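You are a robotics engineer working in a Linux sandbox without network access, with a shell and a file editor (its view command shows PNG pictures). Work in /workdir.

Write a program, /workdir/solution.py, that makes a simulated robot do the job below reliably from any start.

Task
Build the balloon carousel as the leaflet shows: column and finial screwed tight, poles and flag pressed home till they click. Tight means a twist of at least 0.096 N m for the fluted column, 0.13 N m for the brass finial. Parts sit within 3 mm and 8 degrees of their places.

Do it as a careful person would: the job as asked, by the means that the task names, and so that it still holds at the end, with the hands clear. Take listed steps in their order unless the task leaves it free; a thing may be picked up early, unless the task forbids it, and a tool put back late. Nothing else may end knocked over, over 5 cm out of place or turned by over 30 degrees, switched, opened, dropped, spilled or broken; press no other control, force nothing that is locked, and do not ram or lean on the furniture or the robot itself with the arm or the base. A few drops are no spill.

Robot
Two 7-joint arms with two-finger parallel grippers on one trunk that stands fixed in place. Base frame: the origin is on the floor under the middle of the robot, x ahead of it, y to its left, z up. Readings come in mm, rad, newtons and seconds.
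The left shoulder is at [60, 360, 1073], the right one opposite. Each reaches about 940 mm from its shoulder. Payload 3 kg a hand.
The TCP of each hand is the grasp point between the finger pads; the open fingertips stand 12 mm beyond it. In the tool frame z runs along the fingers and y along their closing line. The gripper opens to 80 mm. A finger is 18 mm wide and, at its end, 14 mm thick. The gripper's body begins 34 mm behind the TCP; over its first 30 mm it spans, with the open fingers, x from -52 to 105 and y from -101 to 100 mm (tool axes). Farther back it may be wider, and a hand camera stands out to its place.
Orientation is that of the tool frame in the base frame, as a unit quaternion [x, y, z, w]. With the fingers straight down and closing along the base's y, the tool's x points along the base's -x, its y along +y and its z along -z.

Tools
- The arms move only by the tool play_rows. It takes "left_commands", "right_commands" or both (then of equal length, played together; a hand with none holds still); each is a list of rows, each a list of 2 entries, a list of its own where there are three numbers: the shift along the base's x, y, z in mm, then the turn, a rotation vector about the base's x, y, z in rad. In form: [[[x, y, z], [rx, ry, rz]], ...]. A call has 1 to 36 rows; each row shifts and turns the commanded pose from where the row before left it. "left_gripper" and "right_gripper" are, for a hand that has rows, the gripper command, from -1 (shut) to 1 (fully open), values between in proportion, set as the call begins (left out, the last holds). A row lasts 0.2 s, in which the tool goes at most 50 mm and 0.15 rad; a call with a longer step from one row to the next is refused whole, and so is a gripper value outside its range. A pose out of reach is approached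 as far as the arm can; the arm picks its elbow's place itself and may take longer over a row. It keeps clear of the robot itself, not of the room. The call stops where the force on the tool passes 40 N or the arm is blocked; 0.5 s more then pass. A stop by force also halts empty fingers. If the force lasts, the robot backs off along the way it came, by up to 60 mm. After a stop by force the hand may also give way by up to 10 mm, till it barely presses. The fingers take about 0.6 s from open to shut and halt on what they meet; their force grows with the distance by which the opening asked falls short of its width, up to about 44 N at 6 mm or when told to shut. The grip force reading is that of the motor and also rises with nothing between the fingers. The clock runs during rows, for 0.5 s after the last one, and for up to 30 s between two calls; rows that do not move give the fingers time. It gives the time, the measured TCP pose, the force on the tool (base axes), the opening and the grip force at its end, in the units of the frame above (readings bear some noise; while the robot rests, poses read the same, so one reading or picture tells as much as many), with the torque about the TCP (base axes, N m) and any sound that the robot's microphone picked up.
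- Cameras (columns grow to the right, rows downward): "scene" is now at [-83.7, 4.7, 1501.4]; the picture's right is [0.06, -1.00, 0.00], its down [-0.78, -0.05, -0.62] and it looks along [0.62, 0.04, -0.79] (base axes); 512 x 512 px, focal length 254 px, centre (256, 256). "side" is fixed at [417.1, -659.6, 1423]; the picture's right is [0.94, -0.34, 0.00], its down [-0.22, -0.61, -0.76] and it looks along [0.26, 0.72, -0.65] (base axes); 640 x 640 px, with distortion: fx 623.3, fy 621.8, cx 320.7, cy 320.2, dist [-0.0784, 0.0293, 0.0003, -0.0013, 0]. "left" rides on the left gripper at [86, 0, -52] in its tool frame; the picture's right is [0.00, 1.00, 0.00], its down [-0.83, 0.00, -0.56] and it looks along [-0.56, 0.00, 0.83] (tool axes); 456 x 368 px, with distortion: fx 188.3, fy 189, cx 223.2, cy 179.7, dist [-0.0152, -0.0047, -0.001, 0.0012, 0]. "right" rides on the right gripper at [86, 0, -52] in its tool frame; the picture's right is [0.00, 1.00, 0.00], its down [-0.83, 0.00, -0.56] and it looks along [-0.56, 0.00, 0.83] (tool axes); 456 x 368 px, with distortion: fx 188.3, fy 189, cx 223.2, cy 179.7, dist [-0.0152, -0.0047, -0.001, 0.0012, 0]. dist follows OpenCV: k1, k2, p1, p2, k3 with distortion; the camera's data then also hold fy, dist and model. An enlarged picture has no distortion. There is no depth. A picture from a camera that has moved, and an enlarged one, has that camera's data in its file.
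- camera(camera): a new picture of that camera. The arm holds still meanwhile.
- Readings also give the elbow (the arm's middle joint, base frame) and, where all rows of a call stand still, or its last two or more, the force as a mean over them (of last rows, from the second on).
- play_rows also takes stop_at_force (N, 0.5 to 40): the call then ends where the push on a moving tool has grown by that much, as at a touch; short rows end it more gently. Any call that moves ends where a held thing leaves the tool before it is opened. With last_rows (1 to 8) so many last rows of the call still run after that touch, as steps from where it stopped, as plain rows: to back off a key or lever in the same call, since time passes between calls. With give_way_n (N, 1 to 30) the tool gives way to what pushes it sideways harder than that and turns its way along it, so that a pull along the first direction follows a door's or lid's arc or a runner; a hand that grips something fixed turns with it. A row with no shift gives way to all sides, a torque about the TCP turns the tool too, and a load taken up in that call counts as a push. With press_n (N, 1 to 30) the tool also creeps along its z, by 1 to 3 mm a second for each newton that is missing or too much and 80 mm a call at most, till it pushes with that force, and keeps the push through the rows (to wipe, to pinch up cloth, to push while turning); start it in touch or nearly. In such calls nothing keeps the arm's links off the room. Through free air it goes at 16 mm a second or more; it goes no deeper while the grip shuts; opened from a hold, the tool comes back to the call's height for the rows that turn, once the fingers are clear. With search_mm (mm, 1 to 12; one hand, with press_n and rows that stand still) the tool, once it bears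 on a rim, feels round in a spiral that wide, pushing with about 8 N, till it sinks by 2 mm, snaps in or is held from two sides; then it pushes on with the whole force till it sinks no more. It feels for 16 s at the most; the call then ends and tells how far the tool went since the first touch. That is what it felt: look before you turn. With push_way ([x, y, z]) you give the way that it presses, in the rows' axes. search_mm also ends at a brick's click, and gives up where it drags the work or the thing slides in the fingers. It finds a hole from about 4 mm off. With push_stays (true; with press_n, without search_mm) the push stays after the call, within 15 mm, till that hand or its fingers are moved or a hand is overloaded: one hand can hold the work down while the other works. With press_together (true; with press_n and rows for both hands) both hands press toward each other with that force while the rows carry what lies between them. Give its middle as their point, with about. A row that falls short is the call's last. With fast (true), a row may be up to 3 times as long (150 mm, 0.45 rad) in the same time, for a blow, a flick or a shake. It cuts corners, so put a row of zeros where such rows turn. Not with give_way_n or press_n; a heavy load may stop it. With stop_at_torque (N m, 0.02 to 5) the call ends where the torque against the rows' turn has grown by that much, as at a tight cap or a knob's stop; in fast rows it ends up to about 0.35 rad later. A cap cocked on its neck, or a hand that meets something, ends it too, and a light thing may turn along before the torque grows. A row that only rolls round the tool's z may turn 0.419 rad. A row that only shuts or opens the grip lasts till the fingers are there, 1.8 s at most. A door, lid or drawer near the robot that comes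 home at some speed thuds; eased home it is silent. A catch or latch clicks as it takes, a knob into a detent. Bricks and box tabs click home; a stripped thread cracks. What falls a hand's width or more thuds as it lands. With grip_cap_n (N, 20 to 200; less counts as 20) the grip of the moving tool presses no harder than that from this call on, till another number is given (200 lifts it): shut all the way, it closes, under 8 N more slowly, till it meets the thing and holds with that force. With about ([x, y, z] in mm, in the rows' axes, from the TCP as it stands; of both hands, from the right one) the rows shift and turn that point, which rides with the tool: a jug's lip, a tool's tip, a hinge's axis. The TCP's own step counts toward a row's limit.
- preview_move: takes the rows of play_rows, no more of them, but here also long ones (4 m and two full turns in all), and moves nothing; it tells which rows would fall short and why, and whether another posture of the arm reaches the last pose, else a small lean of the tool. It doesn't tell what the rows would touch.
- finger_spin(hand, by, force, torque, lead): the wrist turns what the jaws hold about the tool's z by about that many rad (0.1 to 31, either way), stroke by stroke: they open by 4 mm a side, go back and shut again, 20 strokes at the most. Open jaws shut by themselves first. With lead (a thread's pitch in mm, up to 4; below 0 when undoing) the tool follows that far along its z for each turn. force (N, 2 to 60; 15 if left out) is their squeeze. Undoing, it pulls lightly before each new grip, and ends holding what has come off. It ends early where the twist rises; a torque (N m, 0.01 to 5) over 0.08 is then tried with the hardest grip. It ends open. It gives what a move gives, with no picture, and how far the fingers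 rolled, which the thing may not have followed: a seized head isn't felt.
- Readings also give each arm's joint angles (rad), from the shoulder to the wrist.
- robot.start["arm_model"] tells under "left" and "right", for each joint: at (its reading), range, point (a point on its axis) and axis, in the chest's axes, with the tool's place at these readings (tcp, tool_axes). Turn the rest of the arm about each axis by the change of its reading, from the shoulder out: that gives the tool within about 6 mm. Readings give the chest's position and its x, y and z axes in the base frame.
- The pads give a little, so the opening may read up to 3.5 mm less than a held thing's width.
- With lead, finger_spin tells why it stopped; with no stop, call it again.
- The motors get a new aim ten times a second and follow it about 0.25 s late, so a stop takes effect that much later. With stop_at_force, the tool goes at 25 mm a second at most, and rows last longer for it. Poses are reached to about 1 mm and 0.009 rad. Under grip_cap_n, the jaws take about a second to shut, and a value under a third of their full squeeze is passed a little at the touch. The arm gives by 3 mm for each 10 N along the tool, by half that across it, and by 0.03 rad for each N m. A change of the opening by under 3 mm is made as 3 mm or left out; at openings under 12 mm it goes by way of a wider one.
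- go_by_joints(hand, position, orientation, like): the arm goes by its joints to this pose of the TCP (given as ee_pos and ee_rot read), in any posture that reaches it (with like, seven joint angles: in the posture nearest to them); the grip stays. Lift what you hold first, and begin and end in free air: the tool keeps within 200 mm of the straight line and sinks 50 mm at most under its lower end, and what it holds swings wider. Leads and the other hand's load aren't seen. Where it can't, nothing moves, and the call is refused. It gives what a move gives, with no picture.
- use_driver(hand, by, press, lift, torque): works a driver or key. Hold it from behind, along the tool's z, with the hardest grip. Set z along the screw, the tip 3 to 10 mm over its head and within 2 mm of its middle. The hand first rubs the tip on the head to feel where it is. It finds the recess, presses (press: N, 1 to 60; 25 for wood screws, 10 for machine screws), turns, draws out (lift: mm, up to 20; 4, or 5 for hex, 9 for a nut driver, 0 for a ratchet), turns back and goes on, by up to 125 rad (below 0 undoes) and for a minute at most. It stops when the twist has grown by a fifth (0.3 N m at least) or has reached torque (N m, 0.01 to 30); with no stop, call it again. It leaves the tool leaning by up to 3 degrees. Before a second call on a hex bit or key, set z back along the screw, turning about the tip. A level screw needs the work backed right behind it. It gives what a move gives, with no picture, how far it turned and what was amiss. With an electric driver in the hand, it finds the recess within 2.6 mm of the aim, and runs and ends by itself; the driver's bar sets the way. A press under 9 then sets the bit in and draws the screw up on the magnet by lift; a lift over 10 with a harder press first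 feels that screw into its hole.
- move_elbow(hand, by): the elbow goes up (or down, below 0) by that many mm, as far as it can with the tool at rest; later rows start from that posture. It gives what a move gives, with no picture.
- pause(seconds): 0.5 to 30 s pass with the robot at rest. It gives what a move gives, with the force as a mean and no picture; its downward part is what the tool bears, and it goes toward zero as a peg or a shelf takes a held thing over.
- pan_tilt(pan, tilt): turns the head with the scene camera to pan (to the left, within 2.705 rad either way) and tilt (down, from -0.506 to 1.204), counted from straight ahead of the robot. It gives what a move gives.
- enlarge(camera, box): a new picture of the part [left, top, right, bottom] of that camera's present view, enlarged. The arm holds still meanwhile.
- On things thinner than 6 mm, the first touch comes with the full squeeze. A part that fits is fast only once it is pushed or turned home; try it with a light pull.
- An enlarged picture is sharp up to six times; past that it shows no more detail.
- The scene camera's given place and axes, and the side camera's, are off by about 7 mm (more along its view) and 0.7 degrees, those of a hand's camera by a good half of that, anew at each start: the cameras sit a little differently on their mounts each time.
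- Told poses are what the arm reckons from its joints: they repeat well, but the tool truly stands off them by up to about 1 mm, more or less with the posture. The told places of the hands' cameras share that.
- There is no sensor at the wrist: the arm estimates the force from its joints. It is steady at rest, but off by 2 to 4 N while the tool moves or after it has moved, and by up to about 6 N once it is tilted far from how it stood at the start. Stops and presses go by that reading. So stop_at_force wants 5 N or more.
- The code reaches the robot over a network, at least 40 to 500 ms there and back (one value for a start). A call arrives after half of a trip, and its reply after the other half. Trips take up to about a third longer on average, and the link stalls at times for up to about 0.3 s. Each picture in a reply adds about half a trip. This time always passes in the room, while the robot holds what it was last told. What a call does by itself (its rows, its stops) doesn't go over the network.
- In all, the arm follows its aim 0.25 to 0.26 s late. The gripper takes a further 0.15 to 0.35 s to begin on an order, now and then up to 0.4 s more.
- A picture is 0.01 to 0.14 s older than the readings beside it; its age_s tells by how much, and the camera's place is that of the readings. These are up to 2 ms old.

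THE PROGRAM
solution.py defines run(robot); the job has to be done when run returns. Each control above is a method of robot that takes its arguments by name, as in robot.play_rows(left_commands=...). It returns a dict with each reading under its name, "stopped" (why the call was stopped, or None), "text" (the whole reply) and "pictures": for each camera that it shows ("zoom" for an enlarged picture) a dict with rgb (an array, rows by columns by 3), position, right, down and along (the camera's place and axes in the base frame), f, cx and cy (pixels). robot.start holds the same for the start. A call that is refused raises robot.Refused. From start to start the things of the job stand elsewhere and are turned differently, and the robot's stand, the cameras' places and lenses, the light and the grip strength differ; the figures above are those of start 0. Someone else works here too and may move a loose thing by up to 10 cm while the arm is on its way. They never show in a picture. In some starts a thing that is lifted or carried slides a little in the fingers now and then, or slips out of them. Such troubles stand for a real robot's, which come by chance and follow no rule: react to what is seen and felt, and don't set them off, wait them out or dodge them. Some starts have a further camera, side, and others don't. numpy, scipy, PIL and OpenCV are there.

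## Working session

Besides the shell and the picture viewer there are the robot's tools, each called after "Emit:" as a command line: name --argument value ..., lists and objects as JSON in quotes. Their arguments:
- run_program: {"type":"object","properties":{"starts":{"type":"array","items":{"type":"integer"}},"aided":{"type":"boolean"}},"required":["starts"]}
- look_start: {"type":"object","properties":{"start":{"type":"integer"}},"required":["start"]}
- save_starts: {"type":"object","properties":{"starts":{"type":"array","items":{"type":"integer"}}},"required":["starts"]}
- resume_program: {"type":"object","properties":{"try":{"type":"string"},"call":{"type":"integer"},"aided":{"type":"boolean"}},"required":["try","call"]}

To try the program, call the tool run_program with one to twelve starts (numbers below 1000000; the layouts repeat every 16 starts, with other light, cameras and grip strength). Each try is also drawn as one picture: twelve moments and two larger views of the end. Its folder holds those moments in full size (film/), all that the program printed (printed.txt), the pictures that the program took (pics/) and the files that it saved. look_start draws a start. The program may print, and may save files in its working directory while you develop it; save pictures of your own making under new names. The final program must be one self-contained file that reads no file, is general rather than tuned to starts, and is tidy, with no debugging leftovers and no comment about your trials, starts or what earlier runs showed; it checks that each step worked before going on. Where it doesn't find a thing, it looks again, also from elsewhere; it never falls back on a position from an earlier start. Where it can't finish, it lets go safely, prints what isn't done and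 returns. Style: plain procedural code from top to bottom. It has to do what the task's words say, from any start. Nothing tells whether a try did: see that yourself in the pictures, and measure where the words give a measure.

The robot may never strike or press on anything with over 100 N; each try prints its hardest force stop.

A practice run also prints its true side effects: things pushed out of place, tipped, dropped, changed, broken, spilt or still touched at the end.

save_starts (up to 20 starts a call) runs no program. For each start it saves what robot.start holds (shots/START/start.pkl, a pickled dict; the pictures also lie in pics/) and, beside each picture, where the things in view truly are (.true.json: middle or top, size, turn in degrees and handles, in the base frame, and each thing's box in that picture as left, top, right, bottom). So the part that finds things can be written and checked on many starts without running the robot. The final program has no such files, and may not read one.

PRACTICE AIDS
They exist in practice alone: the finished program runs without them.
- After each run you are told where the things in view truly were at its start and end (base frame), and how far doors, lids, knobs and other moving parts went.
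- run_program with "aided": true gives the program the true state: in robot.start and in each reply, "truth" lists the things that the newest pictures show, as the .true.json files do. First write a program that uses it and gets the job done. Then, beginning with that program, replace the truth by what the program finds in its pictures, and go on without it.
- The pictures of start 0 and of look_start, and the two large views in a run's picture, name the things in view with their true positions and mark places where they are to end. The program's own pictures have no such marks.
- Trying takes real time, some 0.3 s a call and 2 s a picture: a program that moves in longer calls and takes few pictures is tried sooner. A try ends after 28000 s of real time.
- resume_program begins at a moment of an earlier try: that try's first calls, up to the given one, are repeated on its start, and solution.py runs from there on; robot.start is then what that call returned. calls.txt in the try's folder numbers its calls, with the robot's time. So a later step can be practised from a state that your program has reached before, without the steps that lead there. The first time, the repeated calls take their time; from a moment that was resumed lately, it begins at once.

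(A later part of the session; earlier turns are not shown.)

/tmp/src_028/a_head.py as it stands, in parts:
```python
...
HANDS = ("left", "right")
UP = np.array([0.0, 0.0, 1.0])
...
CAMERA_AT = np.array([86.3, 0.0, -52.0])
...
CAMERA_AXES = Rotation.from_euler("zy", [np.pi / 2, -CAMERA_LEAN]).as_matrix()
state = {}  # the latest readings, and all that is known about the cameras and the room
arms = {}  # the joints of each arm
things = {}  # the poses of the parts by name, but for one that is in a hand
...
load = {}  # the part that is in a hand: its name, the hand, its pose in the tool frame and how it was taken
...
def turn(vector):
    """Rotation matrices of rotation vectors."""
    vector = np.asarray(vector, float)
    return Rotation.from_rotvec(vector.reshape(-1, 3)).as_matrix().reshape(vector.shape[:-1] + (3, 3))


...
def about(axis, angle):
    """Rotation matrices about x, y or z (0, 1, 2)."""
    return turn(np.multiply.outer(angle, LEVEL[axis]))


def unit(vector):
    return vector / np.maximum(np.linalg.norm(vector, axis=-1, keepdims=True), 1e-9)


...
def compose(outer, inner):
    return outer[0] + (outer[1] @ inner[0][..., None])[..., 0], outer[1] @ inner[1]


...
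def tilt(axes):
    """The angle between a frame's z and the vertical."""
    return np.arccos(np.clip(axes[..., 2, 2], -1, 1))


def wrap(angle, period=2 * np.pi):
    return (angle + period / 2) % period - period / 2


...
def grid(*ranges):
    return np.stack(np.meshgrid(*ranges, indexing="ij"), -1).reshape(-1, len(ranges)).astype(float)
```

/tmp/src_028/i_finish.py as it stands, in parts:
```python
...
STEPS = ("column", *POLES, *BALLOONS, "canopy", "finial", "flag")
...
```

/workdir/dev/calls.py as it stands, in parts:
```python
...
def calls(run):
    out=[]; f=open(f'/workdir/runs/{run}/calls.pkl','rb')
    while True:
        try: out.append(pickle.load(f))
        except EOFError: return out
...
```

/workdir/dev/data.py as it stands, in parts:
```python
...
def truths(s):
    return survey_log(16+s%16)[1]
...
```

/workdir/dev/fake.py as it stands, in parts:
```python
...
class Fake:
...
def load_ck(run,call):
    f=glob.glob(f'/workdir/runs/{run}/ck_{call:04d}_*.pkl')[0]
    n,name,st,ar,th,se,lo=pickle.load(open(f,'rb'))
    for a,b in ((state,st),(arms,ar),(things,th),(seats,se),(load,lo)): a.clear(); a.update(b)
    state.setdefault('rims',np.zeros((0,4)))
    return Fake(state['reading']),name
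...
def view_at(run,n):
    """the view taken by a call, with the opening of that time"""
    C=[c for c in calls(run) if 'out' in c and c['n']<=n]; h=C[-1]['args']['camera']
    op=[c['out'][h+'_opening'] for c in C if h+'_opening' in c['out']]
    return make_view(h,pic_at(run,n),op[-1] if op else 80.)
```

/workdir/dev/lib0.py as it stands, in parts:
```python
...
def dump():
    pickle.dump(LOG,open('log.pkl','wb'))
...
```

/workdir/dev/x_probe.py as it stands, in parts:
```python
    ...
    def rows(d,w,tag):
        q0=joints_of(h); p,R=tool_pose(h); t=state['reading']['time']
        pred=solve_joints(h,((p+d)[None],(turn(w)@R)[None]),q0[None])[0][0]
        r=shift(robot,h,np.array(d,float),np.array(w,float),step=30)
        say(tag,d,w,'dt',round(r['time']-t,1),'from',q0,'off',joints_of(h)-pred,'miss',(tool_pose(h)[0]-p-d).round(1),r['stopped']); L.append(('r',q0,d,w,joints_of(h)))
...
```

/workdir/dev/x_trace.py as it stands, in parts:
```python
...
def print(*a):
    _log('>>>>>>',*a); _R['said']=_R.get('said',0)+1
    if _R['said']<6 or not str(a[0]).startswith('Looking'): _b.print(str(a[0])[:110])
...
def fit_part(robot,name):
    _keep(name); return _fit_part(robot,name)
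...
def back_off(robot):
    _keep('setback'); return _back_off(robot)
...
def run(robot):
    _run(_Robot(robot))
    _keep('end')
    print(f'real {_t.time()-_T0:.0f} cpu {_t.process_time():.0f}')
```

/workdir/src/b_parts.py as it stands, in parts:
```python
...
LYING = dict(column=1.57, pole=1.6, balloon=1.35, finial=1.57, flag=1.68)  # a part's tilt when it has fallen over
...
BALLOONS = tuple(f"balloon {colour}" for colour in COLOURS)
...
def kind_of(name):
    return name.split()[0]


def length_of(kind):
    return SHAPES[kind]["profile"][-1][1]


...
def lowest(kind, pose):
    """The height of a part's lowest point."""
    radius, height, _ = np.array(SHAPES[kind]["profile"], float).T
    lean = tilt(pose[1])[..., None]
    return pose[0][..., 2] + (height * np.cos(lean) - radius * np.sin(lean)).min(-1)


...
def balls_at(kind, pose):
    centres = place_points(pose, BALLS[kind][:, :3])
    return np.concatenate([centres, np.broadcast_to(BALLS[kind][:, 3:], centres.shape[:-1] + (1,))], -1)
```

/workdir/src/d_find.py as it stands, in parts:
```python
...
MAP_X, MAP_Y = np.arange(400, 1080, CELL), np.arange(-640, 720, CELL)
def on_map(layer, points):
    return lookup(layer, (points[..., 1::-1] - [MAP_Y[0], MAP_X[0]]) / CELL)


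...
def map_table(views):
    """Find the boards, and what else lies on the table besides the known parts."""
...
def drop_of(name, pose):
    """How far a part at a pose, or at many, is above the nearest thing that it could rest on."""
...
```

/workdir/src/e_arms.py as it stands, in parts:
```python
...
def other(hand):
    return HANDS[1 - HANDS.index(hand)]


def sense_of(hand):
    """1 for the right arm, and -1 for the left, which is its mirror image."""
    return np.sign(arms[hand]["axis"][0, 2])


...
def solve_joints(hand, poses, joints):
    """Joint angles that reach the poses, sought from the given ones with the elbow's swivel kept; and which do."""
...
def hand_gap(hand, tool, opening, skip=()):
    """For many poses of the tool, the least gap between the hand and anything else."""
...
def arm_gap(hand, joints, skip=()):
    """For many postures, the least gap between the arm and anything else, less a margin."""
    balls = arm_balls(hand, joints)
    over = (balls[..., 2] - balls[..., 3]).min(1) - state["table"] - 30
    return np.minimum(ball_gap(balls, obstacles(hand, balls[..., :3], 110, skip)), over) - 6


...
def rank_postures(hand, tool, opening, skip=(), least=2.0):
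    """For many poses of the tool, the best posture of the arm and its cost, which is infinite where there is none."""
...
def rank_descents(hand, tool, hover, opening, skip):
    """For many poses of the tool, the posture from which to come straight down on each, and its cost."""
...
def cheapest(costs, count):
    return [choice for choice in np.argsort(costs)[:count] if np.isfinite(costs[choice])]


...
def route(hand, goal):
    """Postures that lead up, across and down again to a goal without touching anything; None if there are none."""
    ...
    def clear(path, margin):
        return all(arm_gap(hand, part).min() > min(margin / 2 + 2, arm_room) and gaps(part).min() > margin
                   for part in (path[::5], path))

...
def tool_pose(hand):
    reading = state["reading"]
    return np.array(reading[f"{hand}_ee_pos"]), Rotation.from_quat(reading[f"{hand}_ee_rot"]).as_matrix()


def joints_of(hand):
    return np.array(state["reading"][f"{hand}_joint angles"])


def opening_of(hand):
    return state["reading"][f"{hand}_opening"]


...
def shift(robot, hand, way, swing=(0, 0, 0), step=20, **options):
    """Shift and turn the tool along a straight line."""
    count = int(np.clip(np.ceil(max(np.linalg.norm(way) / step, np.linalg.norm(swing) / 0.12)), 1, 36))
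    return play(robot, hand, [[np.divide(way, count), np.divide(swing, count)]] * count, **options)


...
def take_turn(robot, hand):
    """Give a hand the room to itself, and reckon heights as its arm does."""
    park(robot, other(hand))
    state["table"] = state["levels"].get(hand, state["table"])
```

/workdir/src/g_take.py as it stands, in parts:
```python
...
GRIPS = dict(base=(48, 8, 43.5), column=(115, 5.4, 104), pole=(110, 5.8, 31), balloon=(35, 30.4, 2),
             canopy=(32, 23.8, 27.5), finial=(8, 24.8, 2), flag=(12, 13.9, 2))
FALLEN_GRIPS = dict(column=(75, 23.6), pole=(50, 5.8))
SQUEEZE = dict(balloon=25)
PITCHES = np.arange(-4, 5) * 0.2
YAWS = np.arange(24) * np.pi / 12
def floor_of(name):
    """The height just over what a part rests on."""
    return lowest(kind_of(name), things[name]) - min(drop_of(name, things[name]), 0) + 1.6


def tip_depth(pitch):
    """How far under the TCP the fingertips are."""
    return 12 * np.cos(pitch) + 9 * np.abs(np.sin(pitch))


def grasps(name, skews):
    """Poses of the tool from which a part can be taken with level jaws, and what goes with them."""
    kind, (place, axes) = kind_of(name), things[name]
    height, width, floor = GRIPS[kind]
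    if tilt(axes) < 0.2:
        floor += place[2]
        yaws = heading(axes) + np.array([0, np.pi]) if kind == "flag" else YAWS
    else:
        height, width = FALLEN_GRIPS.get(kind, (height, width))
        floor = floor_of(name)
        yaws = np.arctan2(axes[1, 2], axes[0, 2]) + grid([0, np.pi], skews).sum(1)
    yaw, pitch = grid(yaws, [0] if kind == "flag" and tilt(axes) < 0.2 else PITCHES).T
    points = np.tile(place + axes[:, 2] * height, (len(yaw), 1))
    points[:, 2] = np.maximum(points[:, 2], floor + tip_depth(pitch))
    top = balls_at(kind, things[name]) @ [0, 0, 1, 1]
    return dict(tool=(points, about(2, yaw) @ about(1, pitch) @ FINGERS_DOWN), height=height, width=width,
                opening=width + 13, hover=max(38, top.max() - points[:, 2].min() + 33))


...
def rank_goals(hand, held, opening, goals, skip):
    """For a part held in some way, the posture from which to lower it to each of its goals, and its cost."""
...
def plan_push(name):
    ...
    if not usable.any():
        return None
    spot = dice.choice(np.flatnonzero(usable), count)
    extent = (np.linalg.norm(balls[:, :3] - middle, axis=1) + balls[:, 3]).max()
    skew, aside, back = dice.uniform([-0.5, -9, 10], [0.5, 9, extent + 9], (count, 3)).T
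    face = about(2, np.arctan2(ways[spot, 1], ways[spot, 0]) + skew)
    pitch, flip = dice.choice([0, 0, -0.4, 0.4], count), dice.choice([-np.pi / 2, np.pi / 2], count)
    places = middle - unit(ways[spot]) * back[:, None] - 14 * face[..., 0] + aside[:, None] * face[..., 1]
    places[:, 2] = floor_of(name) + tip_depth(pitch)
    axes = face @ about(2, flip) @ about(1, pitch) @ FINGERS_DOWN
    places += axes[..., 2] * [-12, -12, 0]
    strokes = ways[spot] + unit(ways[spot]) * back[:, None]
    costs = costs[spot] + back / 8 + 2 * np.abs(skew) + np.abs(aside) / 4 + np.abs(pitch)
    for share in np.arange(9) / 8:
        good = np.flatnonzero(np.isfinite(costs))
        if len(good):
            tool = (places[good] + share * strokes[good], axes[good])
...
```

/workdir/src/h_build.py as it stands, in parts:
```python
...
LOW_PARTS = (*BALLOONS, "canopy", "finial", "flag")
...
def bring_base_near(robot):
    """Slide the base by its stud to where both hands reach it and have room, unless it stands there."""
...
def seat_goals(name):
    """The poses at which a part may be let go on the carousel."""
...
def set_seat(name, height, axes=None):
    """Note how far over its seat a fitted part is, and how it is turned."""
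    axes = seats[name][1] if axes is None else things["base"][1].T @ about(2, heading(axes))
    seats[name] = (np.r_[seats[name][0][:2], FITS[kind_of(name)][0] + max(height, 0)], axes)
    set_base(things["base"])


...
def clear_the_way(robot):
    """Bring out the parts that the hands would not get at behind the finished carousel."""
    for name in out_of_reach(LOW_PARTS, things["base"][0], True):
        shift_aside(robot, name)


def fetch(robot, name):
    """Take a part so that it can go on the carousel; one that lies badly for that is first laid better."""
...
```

```bash
cd /workdir; nproc; free -g | head -2; cat > dev/t_mc.py <<'E'
import os
for k in ('OMP_NUM_THREADS','OPENBLAS_NUM_THREADS','MKL_NUM_THREADS'): os.environ[k]='1'
exec(open('/workdir/dev/fake.py').read())
cv2.setNumThreads(1)
import traceback
RUNS=sorted(r for r in os.listdir('/workdir/runs') if r[:3] in('027','028'))
class Kin(Fake):
    Refused=KeyError
    def set(s,h,q):
        r=Fake.set(s,h,q); r['stopped']=None; r['text']=''; return r
    def play_rows(s,**k):
        h='left' if 'left_commands' in k else 'right'; rows=np.array(k[h+'_commands']); q=joints_of(h)[None]; p,R=tool_pose(h); s.r=dict(state['reading'])
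        if rows.any():
            for i,(d,w) in enumerate(rows):
                p=p+d; R=turn(w)@R
                if i%4==3 or i==len(rows)-1:
                    q0=q; q=solve_joints(h,(p[None],R[None]),q)[0]; q[:,6]=q0[:,6]+wrap(q[:,6]-q0[:,6])
        if h+'_gripper' in k: s.r[h+'_opening']=max(40*(k[h+'_gripper']+1),W[0])
        if 'press_n' in k: state['clicked']=True
        return s.set(h,q[0])
    def pause(s,seconds): return dict(state['reading'],stopped=None)
W=[0]; LOG=[]
def snap(*a): return None
def locate(v,n): return 0
def look_at_base(*a): return True
def look_at_tip(r,h,name): return things[name][0]+UP*length_of(kind_of(name))
def look_at_load(r): pass
def gauge(robot,hand,name):
    eye = compose(tool_pose(hand), (CAMERA_AT, CAMERA_AXES))[0]
    if unit(eye - things[name][0] - length_of(kind_of(name)) * UP)[2] > 0.95: return False
    set_seat(name,0); return True
def run_down(*a): pass
def tighten(robot,hand,name): shift(robot,hand,np.zeros(3),-0.5*UP); return 1
def take_stock(*a): pass
_descend=descend
def descend(robot,hand,name,tool,hover,beyond=0):
    W[0]=grasps(name,(0,))['width'] if opening_of(hand)>7 else 0; _descend(robot,hand,name,tool,hover,beyond)
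_release=release
def release(r): W[0]=0; _release(r)
def logged(n):
    f=globals()[n]
    def g(r,name):
        at=things[name]; out=f(r,name); LOG.append(f"{n} {name} {at[0][:2].round()} z{np.degrees(np.arctan2(at[1][1,2],at[1][0,2])):.0f} t{np.degrees(tilt(at[1])):.0f} {out}"); return out
    globals()[n]=g
logged('shift_aside'); logged('push_out')
def lying(kind,dice):
    if kind=='flag': return about(2,dice.uniform(0,7))@about(1,dice.choice([1.6,1.78]))@about(2,dice.choice([-1.57,1.57]))
    return about(2,dice.uniform(0,7))@about(1,LYING[kind])
def scatter(name,dice,lie,near=None):
    kind=kind_of(name); things.pop(name,None)
    for _ in range(2000):
        R=lying(kind,dice) if lie else about(2,dice.uniform(0,7))
        lo,hi={'balloon':(-340,80),'canopy':(150,380),'finial':(-30,440),'flag':(80,450)}.get(kind,(-300,400))
        p=np.array([dice.uniform(535,895),dice.uniform(lo,hi),0.])
        if kind=='canopy': p[0]=dice.uniform(590,800)
        if near is not None: p[:2]=near[:2]+dice.normal(0,45,2)
        p[2]=state['table']-lowest(kind,(p,R)); B=balls_at(kind,(p,R))
        O=np.concatenate([balls_at(kind_of(n),q) for n,q in things.items()]+[state['rims'],state['sheet']])
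        if (cdist(B[:,:2],O[O[:,2]<state['table']+60][:,:2])-B[:,3:]-O[O[:,2]<state['table']+60][:,3]).min()>(2 if lie else 12) and on_map(state['heights'],B[:,:3]).max()==0 and B[:,1].max()<state['wall']-45 and B[:,0].min()>state['front']+10 and (B[:,0]<np.interp(B[:,1],MAP_Y,state['back'])).all():
            things[name]=(p,R); return
    raise RuntimeError('no room')
def setup(seed):
    dice=np.random.default_rng(seed); run=RUNS[seed%len(RUNS)]; f=f'/tmp/mc_{run}.pkl'
    if not os.path.exists(f):
        import re as _re
        n=int(sorted(glob.glob(f'/workdir/runs/{run}/ck_*'))[0].split('ck_')[1][:4]); load_ck(run,n)
        C=[c for c in calls(run) if c['name']=='enlarge' and 'out' in c]; V=[view_at(run,c['n']) for c in C[:16]]
        b=[t for t in truths(int(run.split('start')[1])) if t['name']=='carousel base'][0]
        things['base']=(np.r_[b['centre'][:2],state['table']],things['base'][1]); map_table(V)
        state['heights']=np.where(MAP_Y>-380,state['boards'],state['heights']); state['lens']=None
        pickle.dump((dict(state),dict(arms),dict(things)),open(f+str(seed),'wb')); os.rename(f+str(seed),f)
    for a,b in zip((state,arms,things,seats,load),(*pickle.load(open(f,'rb')),{},{})): a.clear(); a.update(b)
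    state['reading']=dict(state['reading'],stopped=None); state['dice']=np.random.default_rng(0)
    for n in LOW_PARTS: things.pop(n)
    for n in ('canopy',*BALLOONS,'finial','flag'): scatter(n,dice,n=='flag')
    return dice,run
def one(seed,drop=False):
    LOG.clear(); W[0]=0; t0=time.process_time(); dice,run=setup(seed); r=Kin(state['reading']); r.say=False
    start=dict(things); drops=set(dice.choice(STEPS[:-3]+STEPS[-2:],3,replace=False)) if drop else set()
    todo,failures=list(STEPS),0
    while todo and failures<4:
        try:
            if failures: back_off(r)
            if not seats and not load: bring_base_near(r); clear_the_way(r)
            while todo:
                state['step']=n=todo[0]
                if n in drops: drops.remove(n); scatter(n,dice,True,things[n][0]); LOG.append('drop '+n)
                fit_part(r,n); todo.pop(0); failures=0; state['doubt']=0.
        except Setback as ex:
            LOG.append('!! '+str(ex)); failures+=1; state['doubt']+=.7
        except Exception:
            LOG.append(traceback.format_exc()); break
    if todo: pickle.dump((0,todo[0],dict(state),dict(arms),dict(things),dict(seats),dict(load)),open(f'/tmp/mcfail_{seed}.pkl','wb'))
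    return seed,run,todo[:1],start['base'][0][:2].round(),things['base'][0][:2].round(),round(time.process_time()-t0),list(LOG)
if __name__=='__main__' and len(sys.argv)>2:
    from multiprocessing import Pool
    def job(s):
        try: return one(s,len(sys.argv)>3)
        except Exception as ex: return s,'ERR',traceback.format_exc(),0,0,0,[]
    with Pool(os.cpu_count()) as p:
        for o in p.imap_unordered(job,range(int(sys.argv[1]),int(sys.argv[2]))):
            print('FAIL' if o[2] else 'ok',*o[:-1],'|',' ; '.join(o[-1][:14]),flush=True)
E
time python3 dev/t_mc.py 0 8
```

```text
2
               total        used        free      shared  buff/cache   available
Mem:               3           0           3           0           0           3
ok 0 027_start60 [] [774.  94.] [694.  34.] 23 | 
FAIL 1 027_start61 ['finial'] [711.  89.] [601.  89.] 78 | shift_aside finial [636. 198.] z0 t0 False ; shift_aside finial [636. 198.] z0 t0 False ; push_out finial [636. 198.] z0 t0 True ; shift_aside finial [602. 232.] z0 t0 False ; push_out finial [602. 232.] z0 t0 True ; shift_aside finial [568. 275.] z0 t0 False ; push_out finial [568. 275.] z0 t0 True ; shift_aside finial [593. 292.] z0 t0 False ; push_out finial [593. 292.] z0 t0 True ; !! there is no way to take the finial ; shift_aside finial [602. 317.] z0 t0 False ; push_out finial [602. 317.] z0 t0 True ; shift_aside finial [576. 292.] z0 t0 False ; push_out finial [576. 292.] z0 t0 True
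FAIL 2 027_start62 ['finial'] [660.  58.] [660.  58.] 89 | shift_aside finial [681. 213.] z0 t0 False ; push_out finial [681. 213.] z0 t0 True ; shift_aside finial [639. 247.] z0 t0 False ; push_out finial [639. 247.] z0 t0 True ; shift_aside finial [613. 255.] z0 t0 False ; push_out finial [613. 255.] z0 t0 True ; shift_aside finial [579. 247.] z0 t0 False ; push_out finial [579. 247.] z0 t0 True ; !! there is no way to take the finial ; shift_aside finial [605. 255.] z0 t0 False ; push_out finial [605. 255.] z0 t0 True ; shift_aside finial [639. 255.] z0 t0 False ; push_out finial [639. 255.] z0 t0 True ; shift_aside finial [588. 255.] z0 t0 False
FAIL 3 027_start63 ['finial'] [737.  60.] [597.  50.] 48 | shift_aside finial [870.  67.] z0 t0 False ; push_out finial [870.  67.] z0 t0 False ; shift_aside finial [870.  67.] z0 t0 False ; push_out finial [870.  67.] z0 t0 False ; shift_aside finial [870.  67.] z0 t0 False ; push_out finial [870.  67.] z0 t0 False ; shift_aside finial [870.  67.] z0 t0 False ; push_out finial [870.  67.] z0 t0 False ; !! there is no way to take the finial ; shift_aside finial [870.  67.] z0 t0 False ; push_out finial [870.  67.] z0 t0 False ; shift_aside finial [870.  67.] z0 t0 False ; push_out finial [870.  67.] z0 t0 False ; shift_aside finial [870.  67.] z0 t0 False
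ok 4 027_start64 [] [713. -12.] [643. -82.] 22 | 
ok 5 027_start65 [] [808.  82.] [718.  42.] 27 | 
ok 6 027_start66 [] [678.   9.] [638. -81.] 23 | 
ok 7 027_start67 [] [751. 111.] [691.  31.] 19 | shift_aside flag [591. 179.] z1 t102 False ; shift_aside flag [591. 179.] z1 t102 True
real	2m59.819s
user	5m20.402s
sys	0m8.968s
```

```bash
cd /workdir; cat > /tmp/e.py <<'E'
import sys; sys.path.insert(0,'/workdir/dev'); from ed import Ed
with Ed('src/g_take.py') as e:
    e.rep('''    """The height just over what a part rests on."""
    return lowest(kind_of(name), things[name]) - min(drop_of(name, things[name]), 0) + 1.6''','''    """The height of a part's lowest point, or of what it rests on if that seems higher."""
    return lowest(kind_of(name), things[name]) - min(drop_of(name, things[name]), 0)''')
    e.rep('''    height, width, floor = GRIPS[kind]
    if tilt(axes) < 0.2:
        floor += place[2]
''','''    height, width, clearance = GRIPS[kind]
    if tilt(axes) < 0.2:
''')
    e.rep('''        height, width = FALLEN_GRIPS.get(kind, (height, width))
        floor = floor_of(name)
''','''        (height, width), clearance = FALLEN_GRIPS.get(kind, (height, width)), SKIM
''')
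    e.rep("floor + tip_depth(pitch))","floor_of(name) + clearance + tip_depth(pitch))")
    e.rep("places[:, 2] = floor_of(name) + tip_depth(pitch)","places[:, 2] = floor_of(name) + SKIM + tip_depth(pitch)")
    e.rep("SQUEEZE = dict(balloon=25)\n","SKIM = 1.6  # how close to the table the fingertips come\nSQUEEZE = dict(balloon=25)\n")
E
python3 /tmp/e.py; (python3 dev/t_mc.py 1 61 > /tmp/mc1.txt 2>&1 &) ; sleep 570; cut -c1-330 /tmp/mc1.txt
```

```text
ok 2 027_start62 [] [660.  58.] [660.  58.] 17 | 
ok 1 027_start61 [] [711.  89.] [601.  89.] 18 | 
ok 4 027_start64 [] [713. -12.] [643. -82.] 20 | 
FAIL 3 027_start63 ['finial'] [737.  60.] [597.  50.] 45 | shift_aside finial [870.  67.] z0 t0 False ; push_out finial [870.  67.] z0 t0 False ; shift_aside finial [870.  67.] z0 t0 False ; push_out finial [870.  67.] z0 t0 False ; shift_aside finial [870.  67.] z0 t0 False ; push_out finial [870.  67.] z0 t0 False ; shift_asid
ok 5 027_start65 [] [808.  82.] [718.  42.] 25 | 
ok 6 027_start66 [] [678.   9.] [638. -81.] 22 | 
ok 7 027_start67 [] [751. 111.] [691.  31.] 16 | shift_aside flag [591. 179.] z1 t102 False ; shift_aside flag [591. 179.] z1 t102 True
ok 9 028_start69 [] [720. -30.] [660. -60.] 21 | 
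ok 8 028_start68 [] [762.  10.] [712.  -0.] 25 | shift_aside flag [883. 354.] z68 t92 True
ok 11 028_start71 [] [670.  -9.] [670.  -9.] 17 | 
ok 10 028_start70 [] [650.  38.] [610.  78.] 24 | shift_aside flag [763. 122.] z-130 t102 True
ok 12 028_start72 [] [745. -24.] [695.  36.] 22 | 
ok 13 028_start73 [] [719.  69.] [619. 129.] 27 | !! there is no way to bring the pole 4 to its place
ok 15 028_start75 [] [624.  30.] [624.  30.] 26 | shift_aside flag [886. 367.] z-50 t102 True
FAIL 14 028_start74 ['finial'] [697. -72.] [ 637. -102.] 43 | shift_aside finial [894. 367.] z0 t0 False ; push_out finial [894. 367.] z0 t0 False ; shift_aside finial [894. 367.] z0 t0 False ; push_out finial [894. 367.] z0 t0 False ; shift_aside finial [894. 367.] z0 t0 False ; push_out finial [894. 367.] z0 t0 False ; shift_a
ok 17 028_start83 [] [751. 111.] [681.  -9.] 19 | shift_aside flag [732. 267.] z-23 t92 False ; push_out flag [732. 267.] z-23 t92 True
ok 18 027_start60 [] [774.  94.] [774.  14.] 19 | 
FAIL 16 028_start80 ['balloon green'] [713. -12.] [653. -52.] 67 | shift_aside balloon green [886.  24.] z0 t0 False ; shift_aside balloon green [886.  24.] z0 t0 False ; push_out balloon green [886.  24.] z0 t0 False ; shift_aside balloon green [886.  24.] z0 t0 False ; push_out balloon green [886.  24.] z0 t0 False ; shift_asi
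ok 19 027_start61 [] [711.  89.] [661.  79.] 25 | shift_aside flag [833. 133.] z38 t102 True ; shift_aside flag [757. 202.] z-172 t102 True
ok 20 027_start62 [] [660.  58.] [660.  58.] 21 | shift_aside finial [814.  52.] z0 t0 True
ok 21 027_start63 [] [737.  60.] [697.  30.] 21 | shift_aside balloon yellow [694. -64.] z0 t0 True
ok 23 027_start65 [] [808.  82.] [768.  22.] 18 | 
ok 24 027_start66 [] [678.   9.] [648. -11.] 23 | shift_aside flag [624. 372.] z103 t102 True
ok 25 027_start67 [] [751. 111.] [661. -19.] 20 | shift_aside balloon blue [778. -18.] z0 t0 True
FAIL 22 027_start64 ['balloon red'] [713. -12.] [713. -12.] 63 | shift_aside balloon red [891.  18.] z0 t0 False ; shift_aside balloon red [891.  18.] z0 t0 False ; push_out balloon red [891.  18.] z0 t0 False ; shift_aside balloon red [891.  18.] z0 t0 False ; push_out balloon red [891.  18.] z0 t0 False ; shift_aside balloon r
ok 27 028_start69 [] [720. -30.] [680. -60.] 21 | shift_aside finial [859. -10.] z0 t0 True
ok 26 028_start68 [] [762.  10.] [682. -60.] 26 | shift_aside balloon yellow [865. -34.] z0 t0 True ; shift_aside flag [778. 405.] z26 t102 True
ok 28 028_start70 [] [650.  38.] [650.  38.] 21 | shift_aside flag [777. 129.] z-149 t92 True
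ok 29 028_start71 [] [670.  -9.] [650. -39.] 20 | 
ok 31 028_start73 [] [719.  69.] [649.  99.] 20 | shift_aside flag [619. 225.] z-120 t92 True
ok 32 028_start74 [] [697. -72.] [657. -82.] 23 | shift_aside flag [638. 380.] z154 t102 False ; push_out flag [638. 380.] z154 t102 True ; shift_aside flag [595. 363.] z154 t102 True
FAIL 30 028_start72 ['finial'] [745. -24.] [715.  -4.] 60 | shift_aside finial [874. 346.] z0 t0 False ; push_out finial [874. 346.] z0 t0 False ; shift_aside finial [874. 346.] z0 t0 False ; push_out finial [874. 346.] z0 t0 False ; shift_aside finial [874. 346.] z0 t0 False ; push_out finial [874. 346.] z0 t0 False ; shift_asi
ok 33 028_start75 [] [624.  30.] [624.  30.] 18 | shift_aside flag [804. 255.] z120 t102 False ; push_out flag [804. 255.] z120 t102 True
ok 34 028_start80 [] [713. -12.] [713. -12.] 25 | shift_aside balloon red [819.  30.] z0 t0 True
ok 35 028_start83 [] [751. 111.] [751.   1.] 19 | 
ok 36 027_start60 [] [774.  94.] [684.  34.] 19 | 
ok 37 027_start61 [] [711.  89.] [601. 149.] 20 | shift_aside flag [838. 121.] z132 t92 True
ok 38 027_start62 [] [660.  58.] [660.  -2.] 19 | 
ok 39 027_start63 [] [737.  60.] [717.   0.] 21 | shift_aside flag [722. 389.] z93 t102 True
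ok 40 027_start64 [] [713. -12.] [713. -12.] 18 | shift_aside flag [688. 426.] z-39 t92 True
ok 41 027_start65 [] [808.  82.] [608.  12.] 17 | shift_aside flag [810. 399.] z100 t92 True
```

```bash
cd /workdir; sleep 200; tail -n +41 /tmp/mc1.txt | cut -c1-250; cat > /tmp/a.py <<'E'
import sys; seeds=sys.argv[1:]; sys.argv=sys.argv[:1]
exec(open('/workdir/dev/t_mc.py').read())
def load_fail(seed):
    n,name,st,ar,th,se,lo=pickle.load(open(f'/tmp/mcfail_{seed}.pkl','rb'))
    for a,b in ((state,st),(arms,ar),(things,th),(seats,se),(load,lo)): a.clear(); a.update(b)
    return name
for seed in seeds:
    name=load_fail(seed); p=things[name][0]; print(seed,name,p,'back',np.interp(p[1],MAP_Y,state['back']),'wall',state['wall'],'base',things['base'][0],'drop',drop_of(name,things[name]),'heights',on_map(state['heights'],p[None]))
    w=grasps(name,(0,)); 
    for h in HANDS:
        g=hand_gap(h,w['tool'],w['opening'],[other(h)]); j,c=rank_postures(h,w['tool'],w['opening'],[other(h)]); j,c2=rank_descents(h,w['tool'],w['hover'],w['opening'],[other(h)])
        print('  ',h,'gap max',g.max().round(1),(g>2).sum(),'postures',np.isfinite(c).sum(),'descents',np.isfinite(c2).sum())
E
python3 /tmp/a.py 3 14 16 22 30
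```

```text
ok 41 027_start65 [] [808.  82.] [608.  12.] 17 | shift_aside flag [810. 399.] z100 t92 True
ok 43 027_start67 [] [751. 111.] [681.  51.] 16 | shift_aside flag [565. 199.] z-19 t92 True
ok 42 027_start66 [] [678.   9.] [678.   9.] 28 | shift_aside balloon blue [857. -13.] z0 t0 True ; shift_aside flag [692. 388.] z91 t102 True
ok 44 028_start68 [] [762.  10.] [722.  -0.] 29 | shift_aside balloon red [873.  49.] z0 t0 True ; shift_aside finial [639.  39.] z0 t0 True ; shift_aside flag [820. 415.] z6 t102 False ; push_out flag [820. 415.] z6 t102 True ; shift_aside flag [845
ok 46 028_start70 [] [650.  38.] [650.  38.] 24 | 
ok 47 028_start71 [] [670.  -9.] [670.  -9.] 18 | 
FAIL 45 028_start69 ['flag'] [720. -30.] [690. -40.] 78 | shift_aside balloon red [846. -75.] z0 t0 True ; shift_aside flag [886. 348.] z84 t102 False ; push_out flag [886. 348.] z84 t102 True ; shift_aside flag [894. 322.] z84 t102 False ; push_out 
ok 48 028_start72 [] [745. -24.] [665. -74.] 25 | shift_aside flag [849. 317.] z-105 t102 True
FAIL 49 028_start73 ['balloon green'] [719.  69.] [599. 169.] 19 | !! there is no way to bring the balloon green to its place ; !! there is no way to bring the balloon green to its place ; !! there is no way to bring the balloon green to its place ; 
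ok 50 028_start74 [] [697. -72.] [697. -22.] 22 | 
ok 51 028_start75 [] [624.  30.] [624.  30.] 23 | 
ok 52 028_start80 [] [713. -12.] [713. -12.] 22 | shift_aside finial [714.  90.] z0 t0 True
ok 53 028_start83 [] [751. 111.] [681.  41.] 19 | 
ok 55 027_start61 [] [711.  89.] [631. 119.] 19 | 
ok 56 027_start62 [] [660.  58.] [640.  98.] 20 | 
FAIL 54 027_start60 ['finial'] [774.  94.] [614. 124.] 51 | shift_aside finial [878.  98.] z0 t0 False ; push_out finial [878.  98.] z0 t0 False ; shift_aside finial [878.  98.] z0 t0 False ; push_out finial [878.  98.] z0 t0 False ; shift_aside fini
FAIL 57 027_start63 ['pole 4'] [737.  60.] [597. 140.] 11 | !! there is no way to bring the pole 4 to its place ; !! there is no way to bring the pole 4 to its place ; !! there is no way to bring the pole 4 to its place ; !! there is no way to bring 
3 finial [870.33  67.38 720.74] back 896.0 wall 496.0 base [597.    50.   720.06] drop 0.0 heights [0.]
   left gap max 4.0 19 postures 0 descents 0
   right gap max 4.0 19 postures 0 descents 0
14 finial [893.55 367.13 719.04] back 1076.0 wall 444.0 base [ 637.   -102.    719.04] drop -1.1644885277625008 heights [0.]
   left gap max 4.0 2 postures 0 descents 0
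   right gap max 4.0 2 postures 0 descents 0
16 balloon green [885.82  24.41 718.94] back 943.5122226232669 wall 492.0 base [653.   -52.   718.94] drop -1.730414016968325 heights [0.]
   left gap max 6.2 83 postures 0 descents 0
   right gap max 6.2 83 postures 0 descents 0
22 balloon red [890.56  17.66 719.56] back 943.862269961028 wall 492.0 base [713.   -12.   719.56] drop -0.5745966859631153 heights [0.]
   left gap max 6.2 68 postures 0 descents 0
   right gap max 6.2 68 postures 0 descents 0
30 finial [873.98 345.62 718.  ] back 1076.0 wall 440.0 base [715.  -4. 718.] drop -1.6618283684597372 heights [0.]
   left gap max 4.0 9 postures 0 descents 0
   right gap max 4.0 9 postures 0 descents 0
```

```bash
cd /workdir; cat > /tmp/b.py <<'E'
import sys; seeds=sys.argv[1:]; sys.argv=sys.argv[:1]
exec(open('/tmp/a.py').read().split('for seed in seeds')[0].split('\n',1)[1])
for seed in seeds:
    name=load_fail(seed); p=things[name][0]; print(seed,name,p, 'shoulders',[arms[h]['point'][0] for h in HANDS])
    w=grasps(name,(0,)); tool=w['tool']; yp=grid(YAWS,PITCHES)
    for hand in HANDS:
        g=hand_gap(hand,tool,w['opening'],[other(hand)]); shoulder=arms[hand]['point'][0]; free=np.arange(len(g))
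        print(hand,np.linalg.norm(tool[0]-shoulder,axis=1).min())
        seeds_=np.tile([0,0.5,0,1.7,0,1.0,0],(len(free),1)); seeds_[:,0]=np.arctan2(*(tool[0][free]-shoulder)[:,1::-1].T)*sense_of(hand)
        j,reached=solve_joints(hand,tool,seeds_); ag=arm_gap(hand,j,[other(hand)])
        for k in np.flatnonzero(reached): print('   ',yp[k].round(2),g[k].round(1),ag[k].round(1),j[k])
E
python3 /tmp/b.py 16 3 30 | cut -c1-150
```

```text
16 balloon green [885.82  24.41 718.94] shoulders [array([  60.04,  359.98, 1073.  ]), array([  59.76, -360.02, 1073.  ])]
left 946.7336782533779
right 965.3868721179531
3 finial [870.33  67.38 720.74] shoulders [array([  60.2,  359.9, 1073.1]), array([  60.2, -360.1, 1073.1])]
left 924.3121432156425
    [ 0.  -0.8] -68.6 -26.4 [ 0.31  1.42  0.    0.82 -1.07  0.25  1.28]
    [ 0.  -0.6] -22.1 -48.4 [ 0.35  1.43  0.    0.79 -0.51  0.4   0.77]
    [ 0.26 -0.8 ] -68.6 -58.1 [ 0.37  1.45  0.    0.74 -1.06  0.51  1.48]
    [2.09 0.8 ] -9.0 26.4 [0.3  1.49 0.   0.66 1.02 0.61 1.64]
    [2.36 0.8 ] -5.4 1.9 [0.36 1.42 0.   0.8  1.09 0.34 1.77]
    [2.88 0.6 ] 4.0 -54.7 [ 0.34  1.41  0.    0.86 -0.16  0.28 -2.92]
    [2.88 0.8 ] 4.0 -33.0 [ 0.29  1.44  0.    0.88 -0.66  0.03 -2.47]
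    [3.14 0.6 ] 4.0 -48.4 [ 0.35  1.43  0.    0.79 -0.51  0.4  -2.38]
    [3.14 0.8 ] 4.0 -26.4 [ 0.31  1.42  0.    0.82 -1.07  0.25 -1.87]
    [3.4 0.8] 4.0 -58.0 [ 0.37  1.45  0.    0.74 -1.06  0.51 -1.66]
    [ 5.24 -0.8 ] -68.6 26.4 [ 0.3   1.49  0.    0.66  1.02  0.61 -1.5 ]
    [ 5.5 -0.8] -68.6 1.8 [ 0.36  1.42  0.    0.8   1.09  0.34 -1.37]
    [ 5.5 -0.6] -22.1 9.6 [ 0.34  1.44  0.    0.74  0.57  0.47 -0.9 ]
    [ 5.76 -0.8 ] -68.6 -25.3 [ 0.41  1.44  0.    0.84  0.9   0.11 -0.98]
    [ 5.76 -0.6 ] -22.1 -30.1 [ 0.35  1.41  0.    0.84  0.32  0.31 -0.44]
    [ 6.02 -0.8 ] -68.6 -32.8 [ 0.29  1.44  0.    0.88 -0.66  0.03  0.68]
    [ 6.02 -0.6 ] -22.1 -54.7 [ 0.34  1.41  0.    0.86 -0.16  0.28  0.22]
right 975.4608760237985
30 finial [873.98 345.62 718.  ] shoulders [array([  60.1,  359.9, 1073. ]), array([  60.1, -360.1, 1073. ])]
left 880.7567792348145
    [ 0.  -0.8] -96.6 -30.8 [ 0.04  1.25  0.    1.31  0.12 -0.22 -0.09]
    [ 0.  -0.6] -50.1 -39.9 [ 0.01  1.2   0.    1.28 -0.09  0.06  0.1 ]
    [ 0.  -0.4] -7.6 -37.3 [ 0.02  1.2   0.    1.16 -0.02  0.38  0.03]
    [ 0.  -0.2] -7.6 -37.0 [ 0.02  1.3   0.    0.89 -0.01  0.75  0.02]
    [ 0.26 -0.8 ] -96.6 -59.5 [-0.05  1.23  0.    1.12 -1.56  0.15  1.7 ]
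    [ 0.26 -0.6 ] -50.1 -49.9 [-0.02  1.2   0.    1.21 -0.76  0.2   0.95]
    [ 0.26 -0.4 ] -9.0 -36.7 [ 0.02  1.21  0.    1.14 -0.27  0.42  0.5 ]
    [ 0.26 -0.2 ] -9.3 -34.5 [ 0.03  1.31  0.    0.87 -0.08  0.77  0.34]
    [ 0.52 -0.8 ] -96.6 -39.3 [ 0.01  1.21  0.    1.15 -1.42  0.38  1.8 ]
    [ 0.52 -0.6 ] -50.1 -38.6 [ 0.01  1.21  0.    1.16 -0.88  0.38  1.3 ]
    [ 0.52 -0.4 ] -9.0 -32.5 [ 0.03  1.23  0.    1.08 -0.42  0.53  0.89]
    [ 0.52 -0.2 ] -9.0 -31.9 [ 0.03  1.33  0.    0.82 -0.14  0.82  0.65]
    [ 0.79 -0.8 ] -96.6 -19.4 [ 0.07  1.23  0.    1.09 -1.24  0.61  1.85]
    [ 0.79 -0.6 ] -50.1 -24.3 [ 0.06  1.24  0.    1.06 -0.86  0.59  1.51]
    [ 0.79 -0.4 ] -9.0 -25.7 [ 0.05  1.27  0.    0.97 -0.48  0.68  1.18]
    [ 0.79 -0.2 ] -9.0 -29.0 [ 0.04  1.39  0.    0.71 -0.19  0.91  0.93]
    [ 1.05 -0.6 ] -22.1 -10.9 [ 0.1   1.32  0.    0.88 -0.77  0.83  1.65]
    [ 1.05 -0.4 ] -9.0 -18.3 [ 0.08  1.35  0.    0.79 -0.48  0.87  1.41]
    [2.09 0.4 ] -15.1 -55.0 [-0.04  1.34  0.    0.82  0.48  0.84  1.76]
    [2.09 0.6 ] -27.7 -81.4 [-0.06  1.31  0.    0.91  0.78  0.8   1.51]
    [2.09 0.8 ] -37.4 -113.8 [-0.08  1.31  0.    0.93  1.07  0.83  1.27]
    [2.36 0.6 ] -35.8 -59.4 [-0.02  1.23  0.    1.08  0.86  0.56  1.65]
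    [2.36 0.8 ] -43.7 -85.9 [-0.03  1.23  0.    1.1   1.26  0.58  1.3 ]
    [2.62 0.8 ] -40.6 -49.5 [0.03 1.21 0.   1.15 1.44 0.35 1.35]
    [2.88 0.8 ] -28.3 -11.9 [0.09 1.24 0.   1.11 1.56 0.12 1.46]
    [3.14 0.2 ] -7.6 -37.0 [ 0.02  1.3   0.    0.89 -0.01  0.75 -3.12]
    [3.14 0.4 ] -7.6 -37.3 [ 0.02  1.2   0.    1.16 -0.02  0.38 -3.11]
    [3.14 0.6 ] -7.6 -39.9 [ 0.01  1.2   0.    1.28 -0.09  0.06 -3.04]
    [3.14 0.8 ] -7.6 -78.4 [-0.11  1.29  0.    1.06 -1.44 -0.08 -1.78]
    [3.4 0.2] -9.3 -34.5 [ 0.03  1.31  0.    0.87 -0.08  0.77 -2.8 ]
    [3.4 0.4] -9.0 -36.7 [ 0.02  1.21  0.    1.14 -0.27  0.42 -2.64]
    [3.4 0.6] -8.0 -49.9 [-0.02  1.2   0.    1.21 -0.76  0.2  -2.19]
    [3.4 0.8] -1.4 -59.5 [-0.05  1.23  0.    1.12 -1.56  0.15 -1.44]
    [3.67 0.2 ] -9.0 -31.9 [ 0.03  1.33  0.    0.82 -0.14  0.82 -2.49]
    [3.67 0.4 ] -9.0 -32.5 [ 0.03  1.23  0.    1.08 -0.42  0.53 -2.26]
    [3.67 0.6 ] -9.0 -38.5 [ 0.01  1.21  0.    1.16 -0.88  0.38 -1.84]
    [3.67 0.8 ] -9.0 -39.3 [ 0.01  1.21  0.    1.15 -1.42  0.38 -1.34]
    [3.93 0.2 ] -9.0 -29.0 [ 0.04  1.39  0.    0.71 -0.19  0.91 -2.21]
    [3.93 0.4 ] -9.0 -25.7 [ 0.05  1.27  0.    0.97 -0.48  0.68 -1.96]
    [3.93 0.6 ] -9.0 -24.3 [ 0.06  1.24  0.    1.06 -0.86  0.59 -1.63]
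    [3.93 0.8 ] -9.0 -19.4 [ 0.07  1.23  0.    1.09 -1.24  0.61 -1.29]
    [4.19 0.4 ] -9.0 -18.3 [ 0.08  1.35  0.    0.79 -0.48  0.87 -1.73]
    [4.19 0.6 ] -9.0 -10.8 [ 0.1   1.32  0.    0.88 -0.77  0.83 -1.49]
    [4.19 0.8 ] -9.0 -1.6 [ 0.13  1.33  0.    0.9  -1.05  0.87 -1.27]
    [ 5.24 -0.8 ] -68.6 -113.8 [-0.08  1.31  0.    0.93  1.07  0.83 -1.87]
    [ 5.24 -0.6 ] -34.2 -81.4 [-0.06  1.31  0.    0.91  0.78  0.8  -1.63]
    [ 5.24 -0.4 ] -31.2 -54.9 [-0.04  1.34  0.    0.82  0.48  0.84 -1.38]
    [ 5.5 -0.8] -68.6 -85.9 [-0.03  1.23  0.    1.1   1.26  0.58 -1.84]
    [ 5.5 -0.6] -35.8 -59.4 [-0.02  1.23  0.    1.08  0.86  0.56 -1.49]
    [ 5.5 -0.4] -25.5 -47.6 [-0.01  1.26  0.    0.99  0.47  0.66 -1.14]
    [ 5.5 -0.2] -13.3 -44.9 [-0.01  1.38  0.    0.73  0.18  0.9  -0.9 ]
    [ 5.76 -0.8 ] -68.6 -49.5 [ 0.03  1.21  0.    1.15  1.44  0.35 -1.79]
    [ 5.76 -0.6 ] -35.0 -34.1 [ 0.03  1.2   0.    1.16  0.88  0.36 -1.27]
    [ 5.76 -0.4 ] -27.7 -41.1 [ 0.01  1.23  0.    1.09  0.4   0.51 -0.84]
    [ 5.76 -0.2 ] -19.1 -42.1 [ 0.    1.33  0.    0.83  0.14  0.81 -0.61]
    [ 6.02 -0.8 ] -68.6 -11.9 [ 0.09  1.24  0.    1.11  1.56  0.12 -1.68]
    [ 6.02 -0.6 ] -25.4 -23.7 [ 0.06  1.2   0.    1.22  0.72  0.17 -0.88]
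    [ 6.02 -0.4 ] -21.6 -37.4 [ 0.02  1.21  0.    1.14  0.24  0.41 -0.45]
    [ 6.02 -0.2 ] -17.1 -39.4 [ 0.01  1.31  0.    0.88  0.07  0.76 -0.3 ]
right 1128.5235757356454
```

```bash
cd /workdir; tail -n +58 /tmp/mc1.txt | cut -c1-250; cat > /tmp/b.py <<'E'
import sys; seeds=sys.argv[1:]; sys.argv=sys.argv[:1]
exec(open('/tmp/a.py').read().split('for seed in seeds')[0].split('\n',1)[1])
for seed in seeds:
    name=load_fail(seed); print(seed,name,load.get('hand'),load.get('pose'),'wall',state['wall'],things['base'][0],[tool_pose(h)[0] for h in HANDS],[joints_of(h) for h in HANDS])
    r=Kin(state['reading']); r.say=False
    if not load: W[0]=0; fetch(r,name); print(load['hand'],load['pose'][0])
    h=load['hand']; take_turn(r,h); print([tool_pose(h)[0] for h in HANDS])
    g=seat_goals(name)
    for skip in ([],[other(h)]):
        j,c=rank_goals(h,load['pose'],load['opening'],g,skip); print(skip,np.isfinite(c).sum(),[(c[k].round(1),j[k],bool(route(h,j[k]))) for k in cheapest(c,3)])
E
python3 /tmp/b.py 49 57 | cut -c1-350
```

```text
ok 59 027_start65 [] [808.  82.] [688. -28.] 19 | shift_aside flag [762. 231.] z-151 t102 True
FAIL 58 027_start64 ['flag'] [713. -12.] [713. -12.] 44 | shift_aside balloon red [874.  32.] z0 t0 True ; shift_aside flag [881. 420.] z-87 t102 False ; push_out flag [881. 420.] z-87 t102 False ; shift_aside flag [881. 420.] z-87 t102 False ; push_
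ok 60 027_start66 [] [678.   9.] [678.   9.] 23 | 
49 balloon green right (array([ 0., -0., 35.]), array([[-0.63, -0.77,  0.  ],
       [-0.77,  0.63,  0.  ],
       [ 0.  ,  0.  , -1.  ]])) wall 492.0 [599.   169.   718.39] [array([ 400.,  260., 1160.]), array([ 608.56, -108.  ,  845.39])] [array([-0.37, -0.76,  0.5 ,  2.44,  0.34,  1.41, -0.05]), array([ 0.43,  0.49,  0.  ,  2.02, -0.  ,  0.63, -1.14])]
[array([ 400.,  260., 1160.]), array([ 608.56, -108.  ,  845.39])]
[] 0 []
['left'] 44 [(np.float64(2.2), array([ 0.84,  0.83,  0.  ,  1.21, -0.  ,  1.11, -1.35]), True), (np.float64(2.2), array([ 0.84,  0.83,  0.  ,  1.21, -0.  ,  1.11, -1.61]), True), (np.float64(2.2), array([ 0.84,  0.83,  0.  ,  1.21, -0.  ,  1.11, -1.08]), True)]
57 pole 4 right (array([  0.,  -0., 110.]), array([[ 0.92,  0.4 ,  0.  ],
       [ 0.4 , -0.92,  0.  ],
       [ 0.  ,  0.  , -1.  ]])) wall 496.0 [597.   140.   720.06] [array([ 400.,  260., 1160.]), array([ 832.7 , -144.71,  919.06])] [array([-0.37, -0.76,  0.5 ,  2.44,  0.34,  1.41, -0.05]), array([ 0.27,  1.13,  0.  ,  0.66,  0.  ,  1.34, -3.13])]
[array([ 400.,  260., 1160.]), array([ 832.7 , -144.71,  919.06])]
[] 0 []
['left'] 15 [(np.float64(0.5), array([ 0.81,  0.78,  0.  ,  1.38,  0.  ,  0.98, -1.94]), False), (np.float64(0.5), array([ 0.81,  0.78,  0.  ,  1.38,  0.  ,  0.98, -1.15]), False), (np.float64(0.6), array([ 0.81,  0.78,  0.  ,  1.38,  0.  ,  0.98, -2.2 ]), False)]
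```

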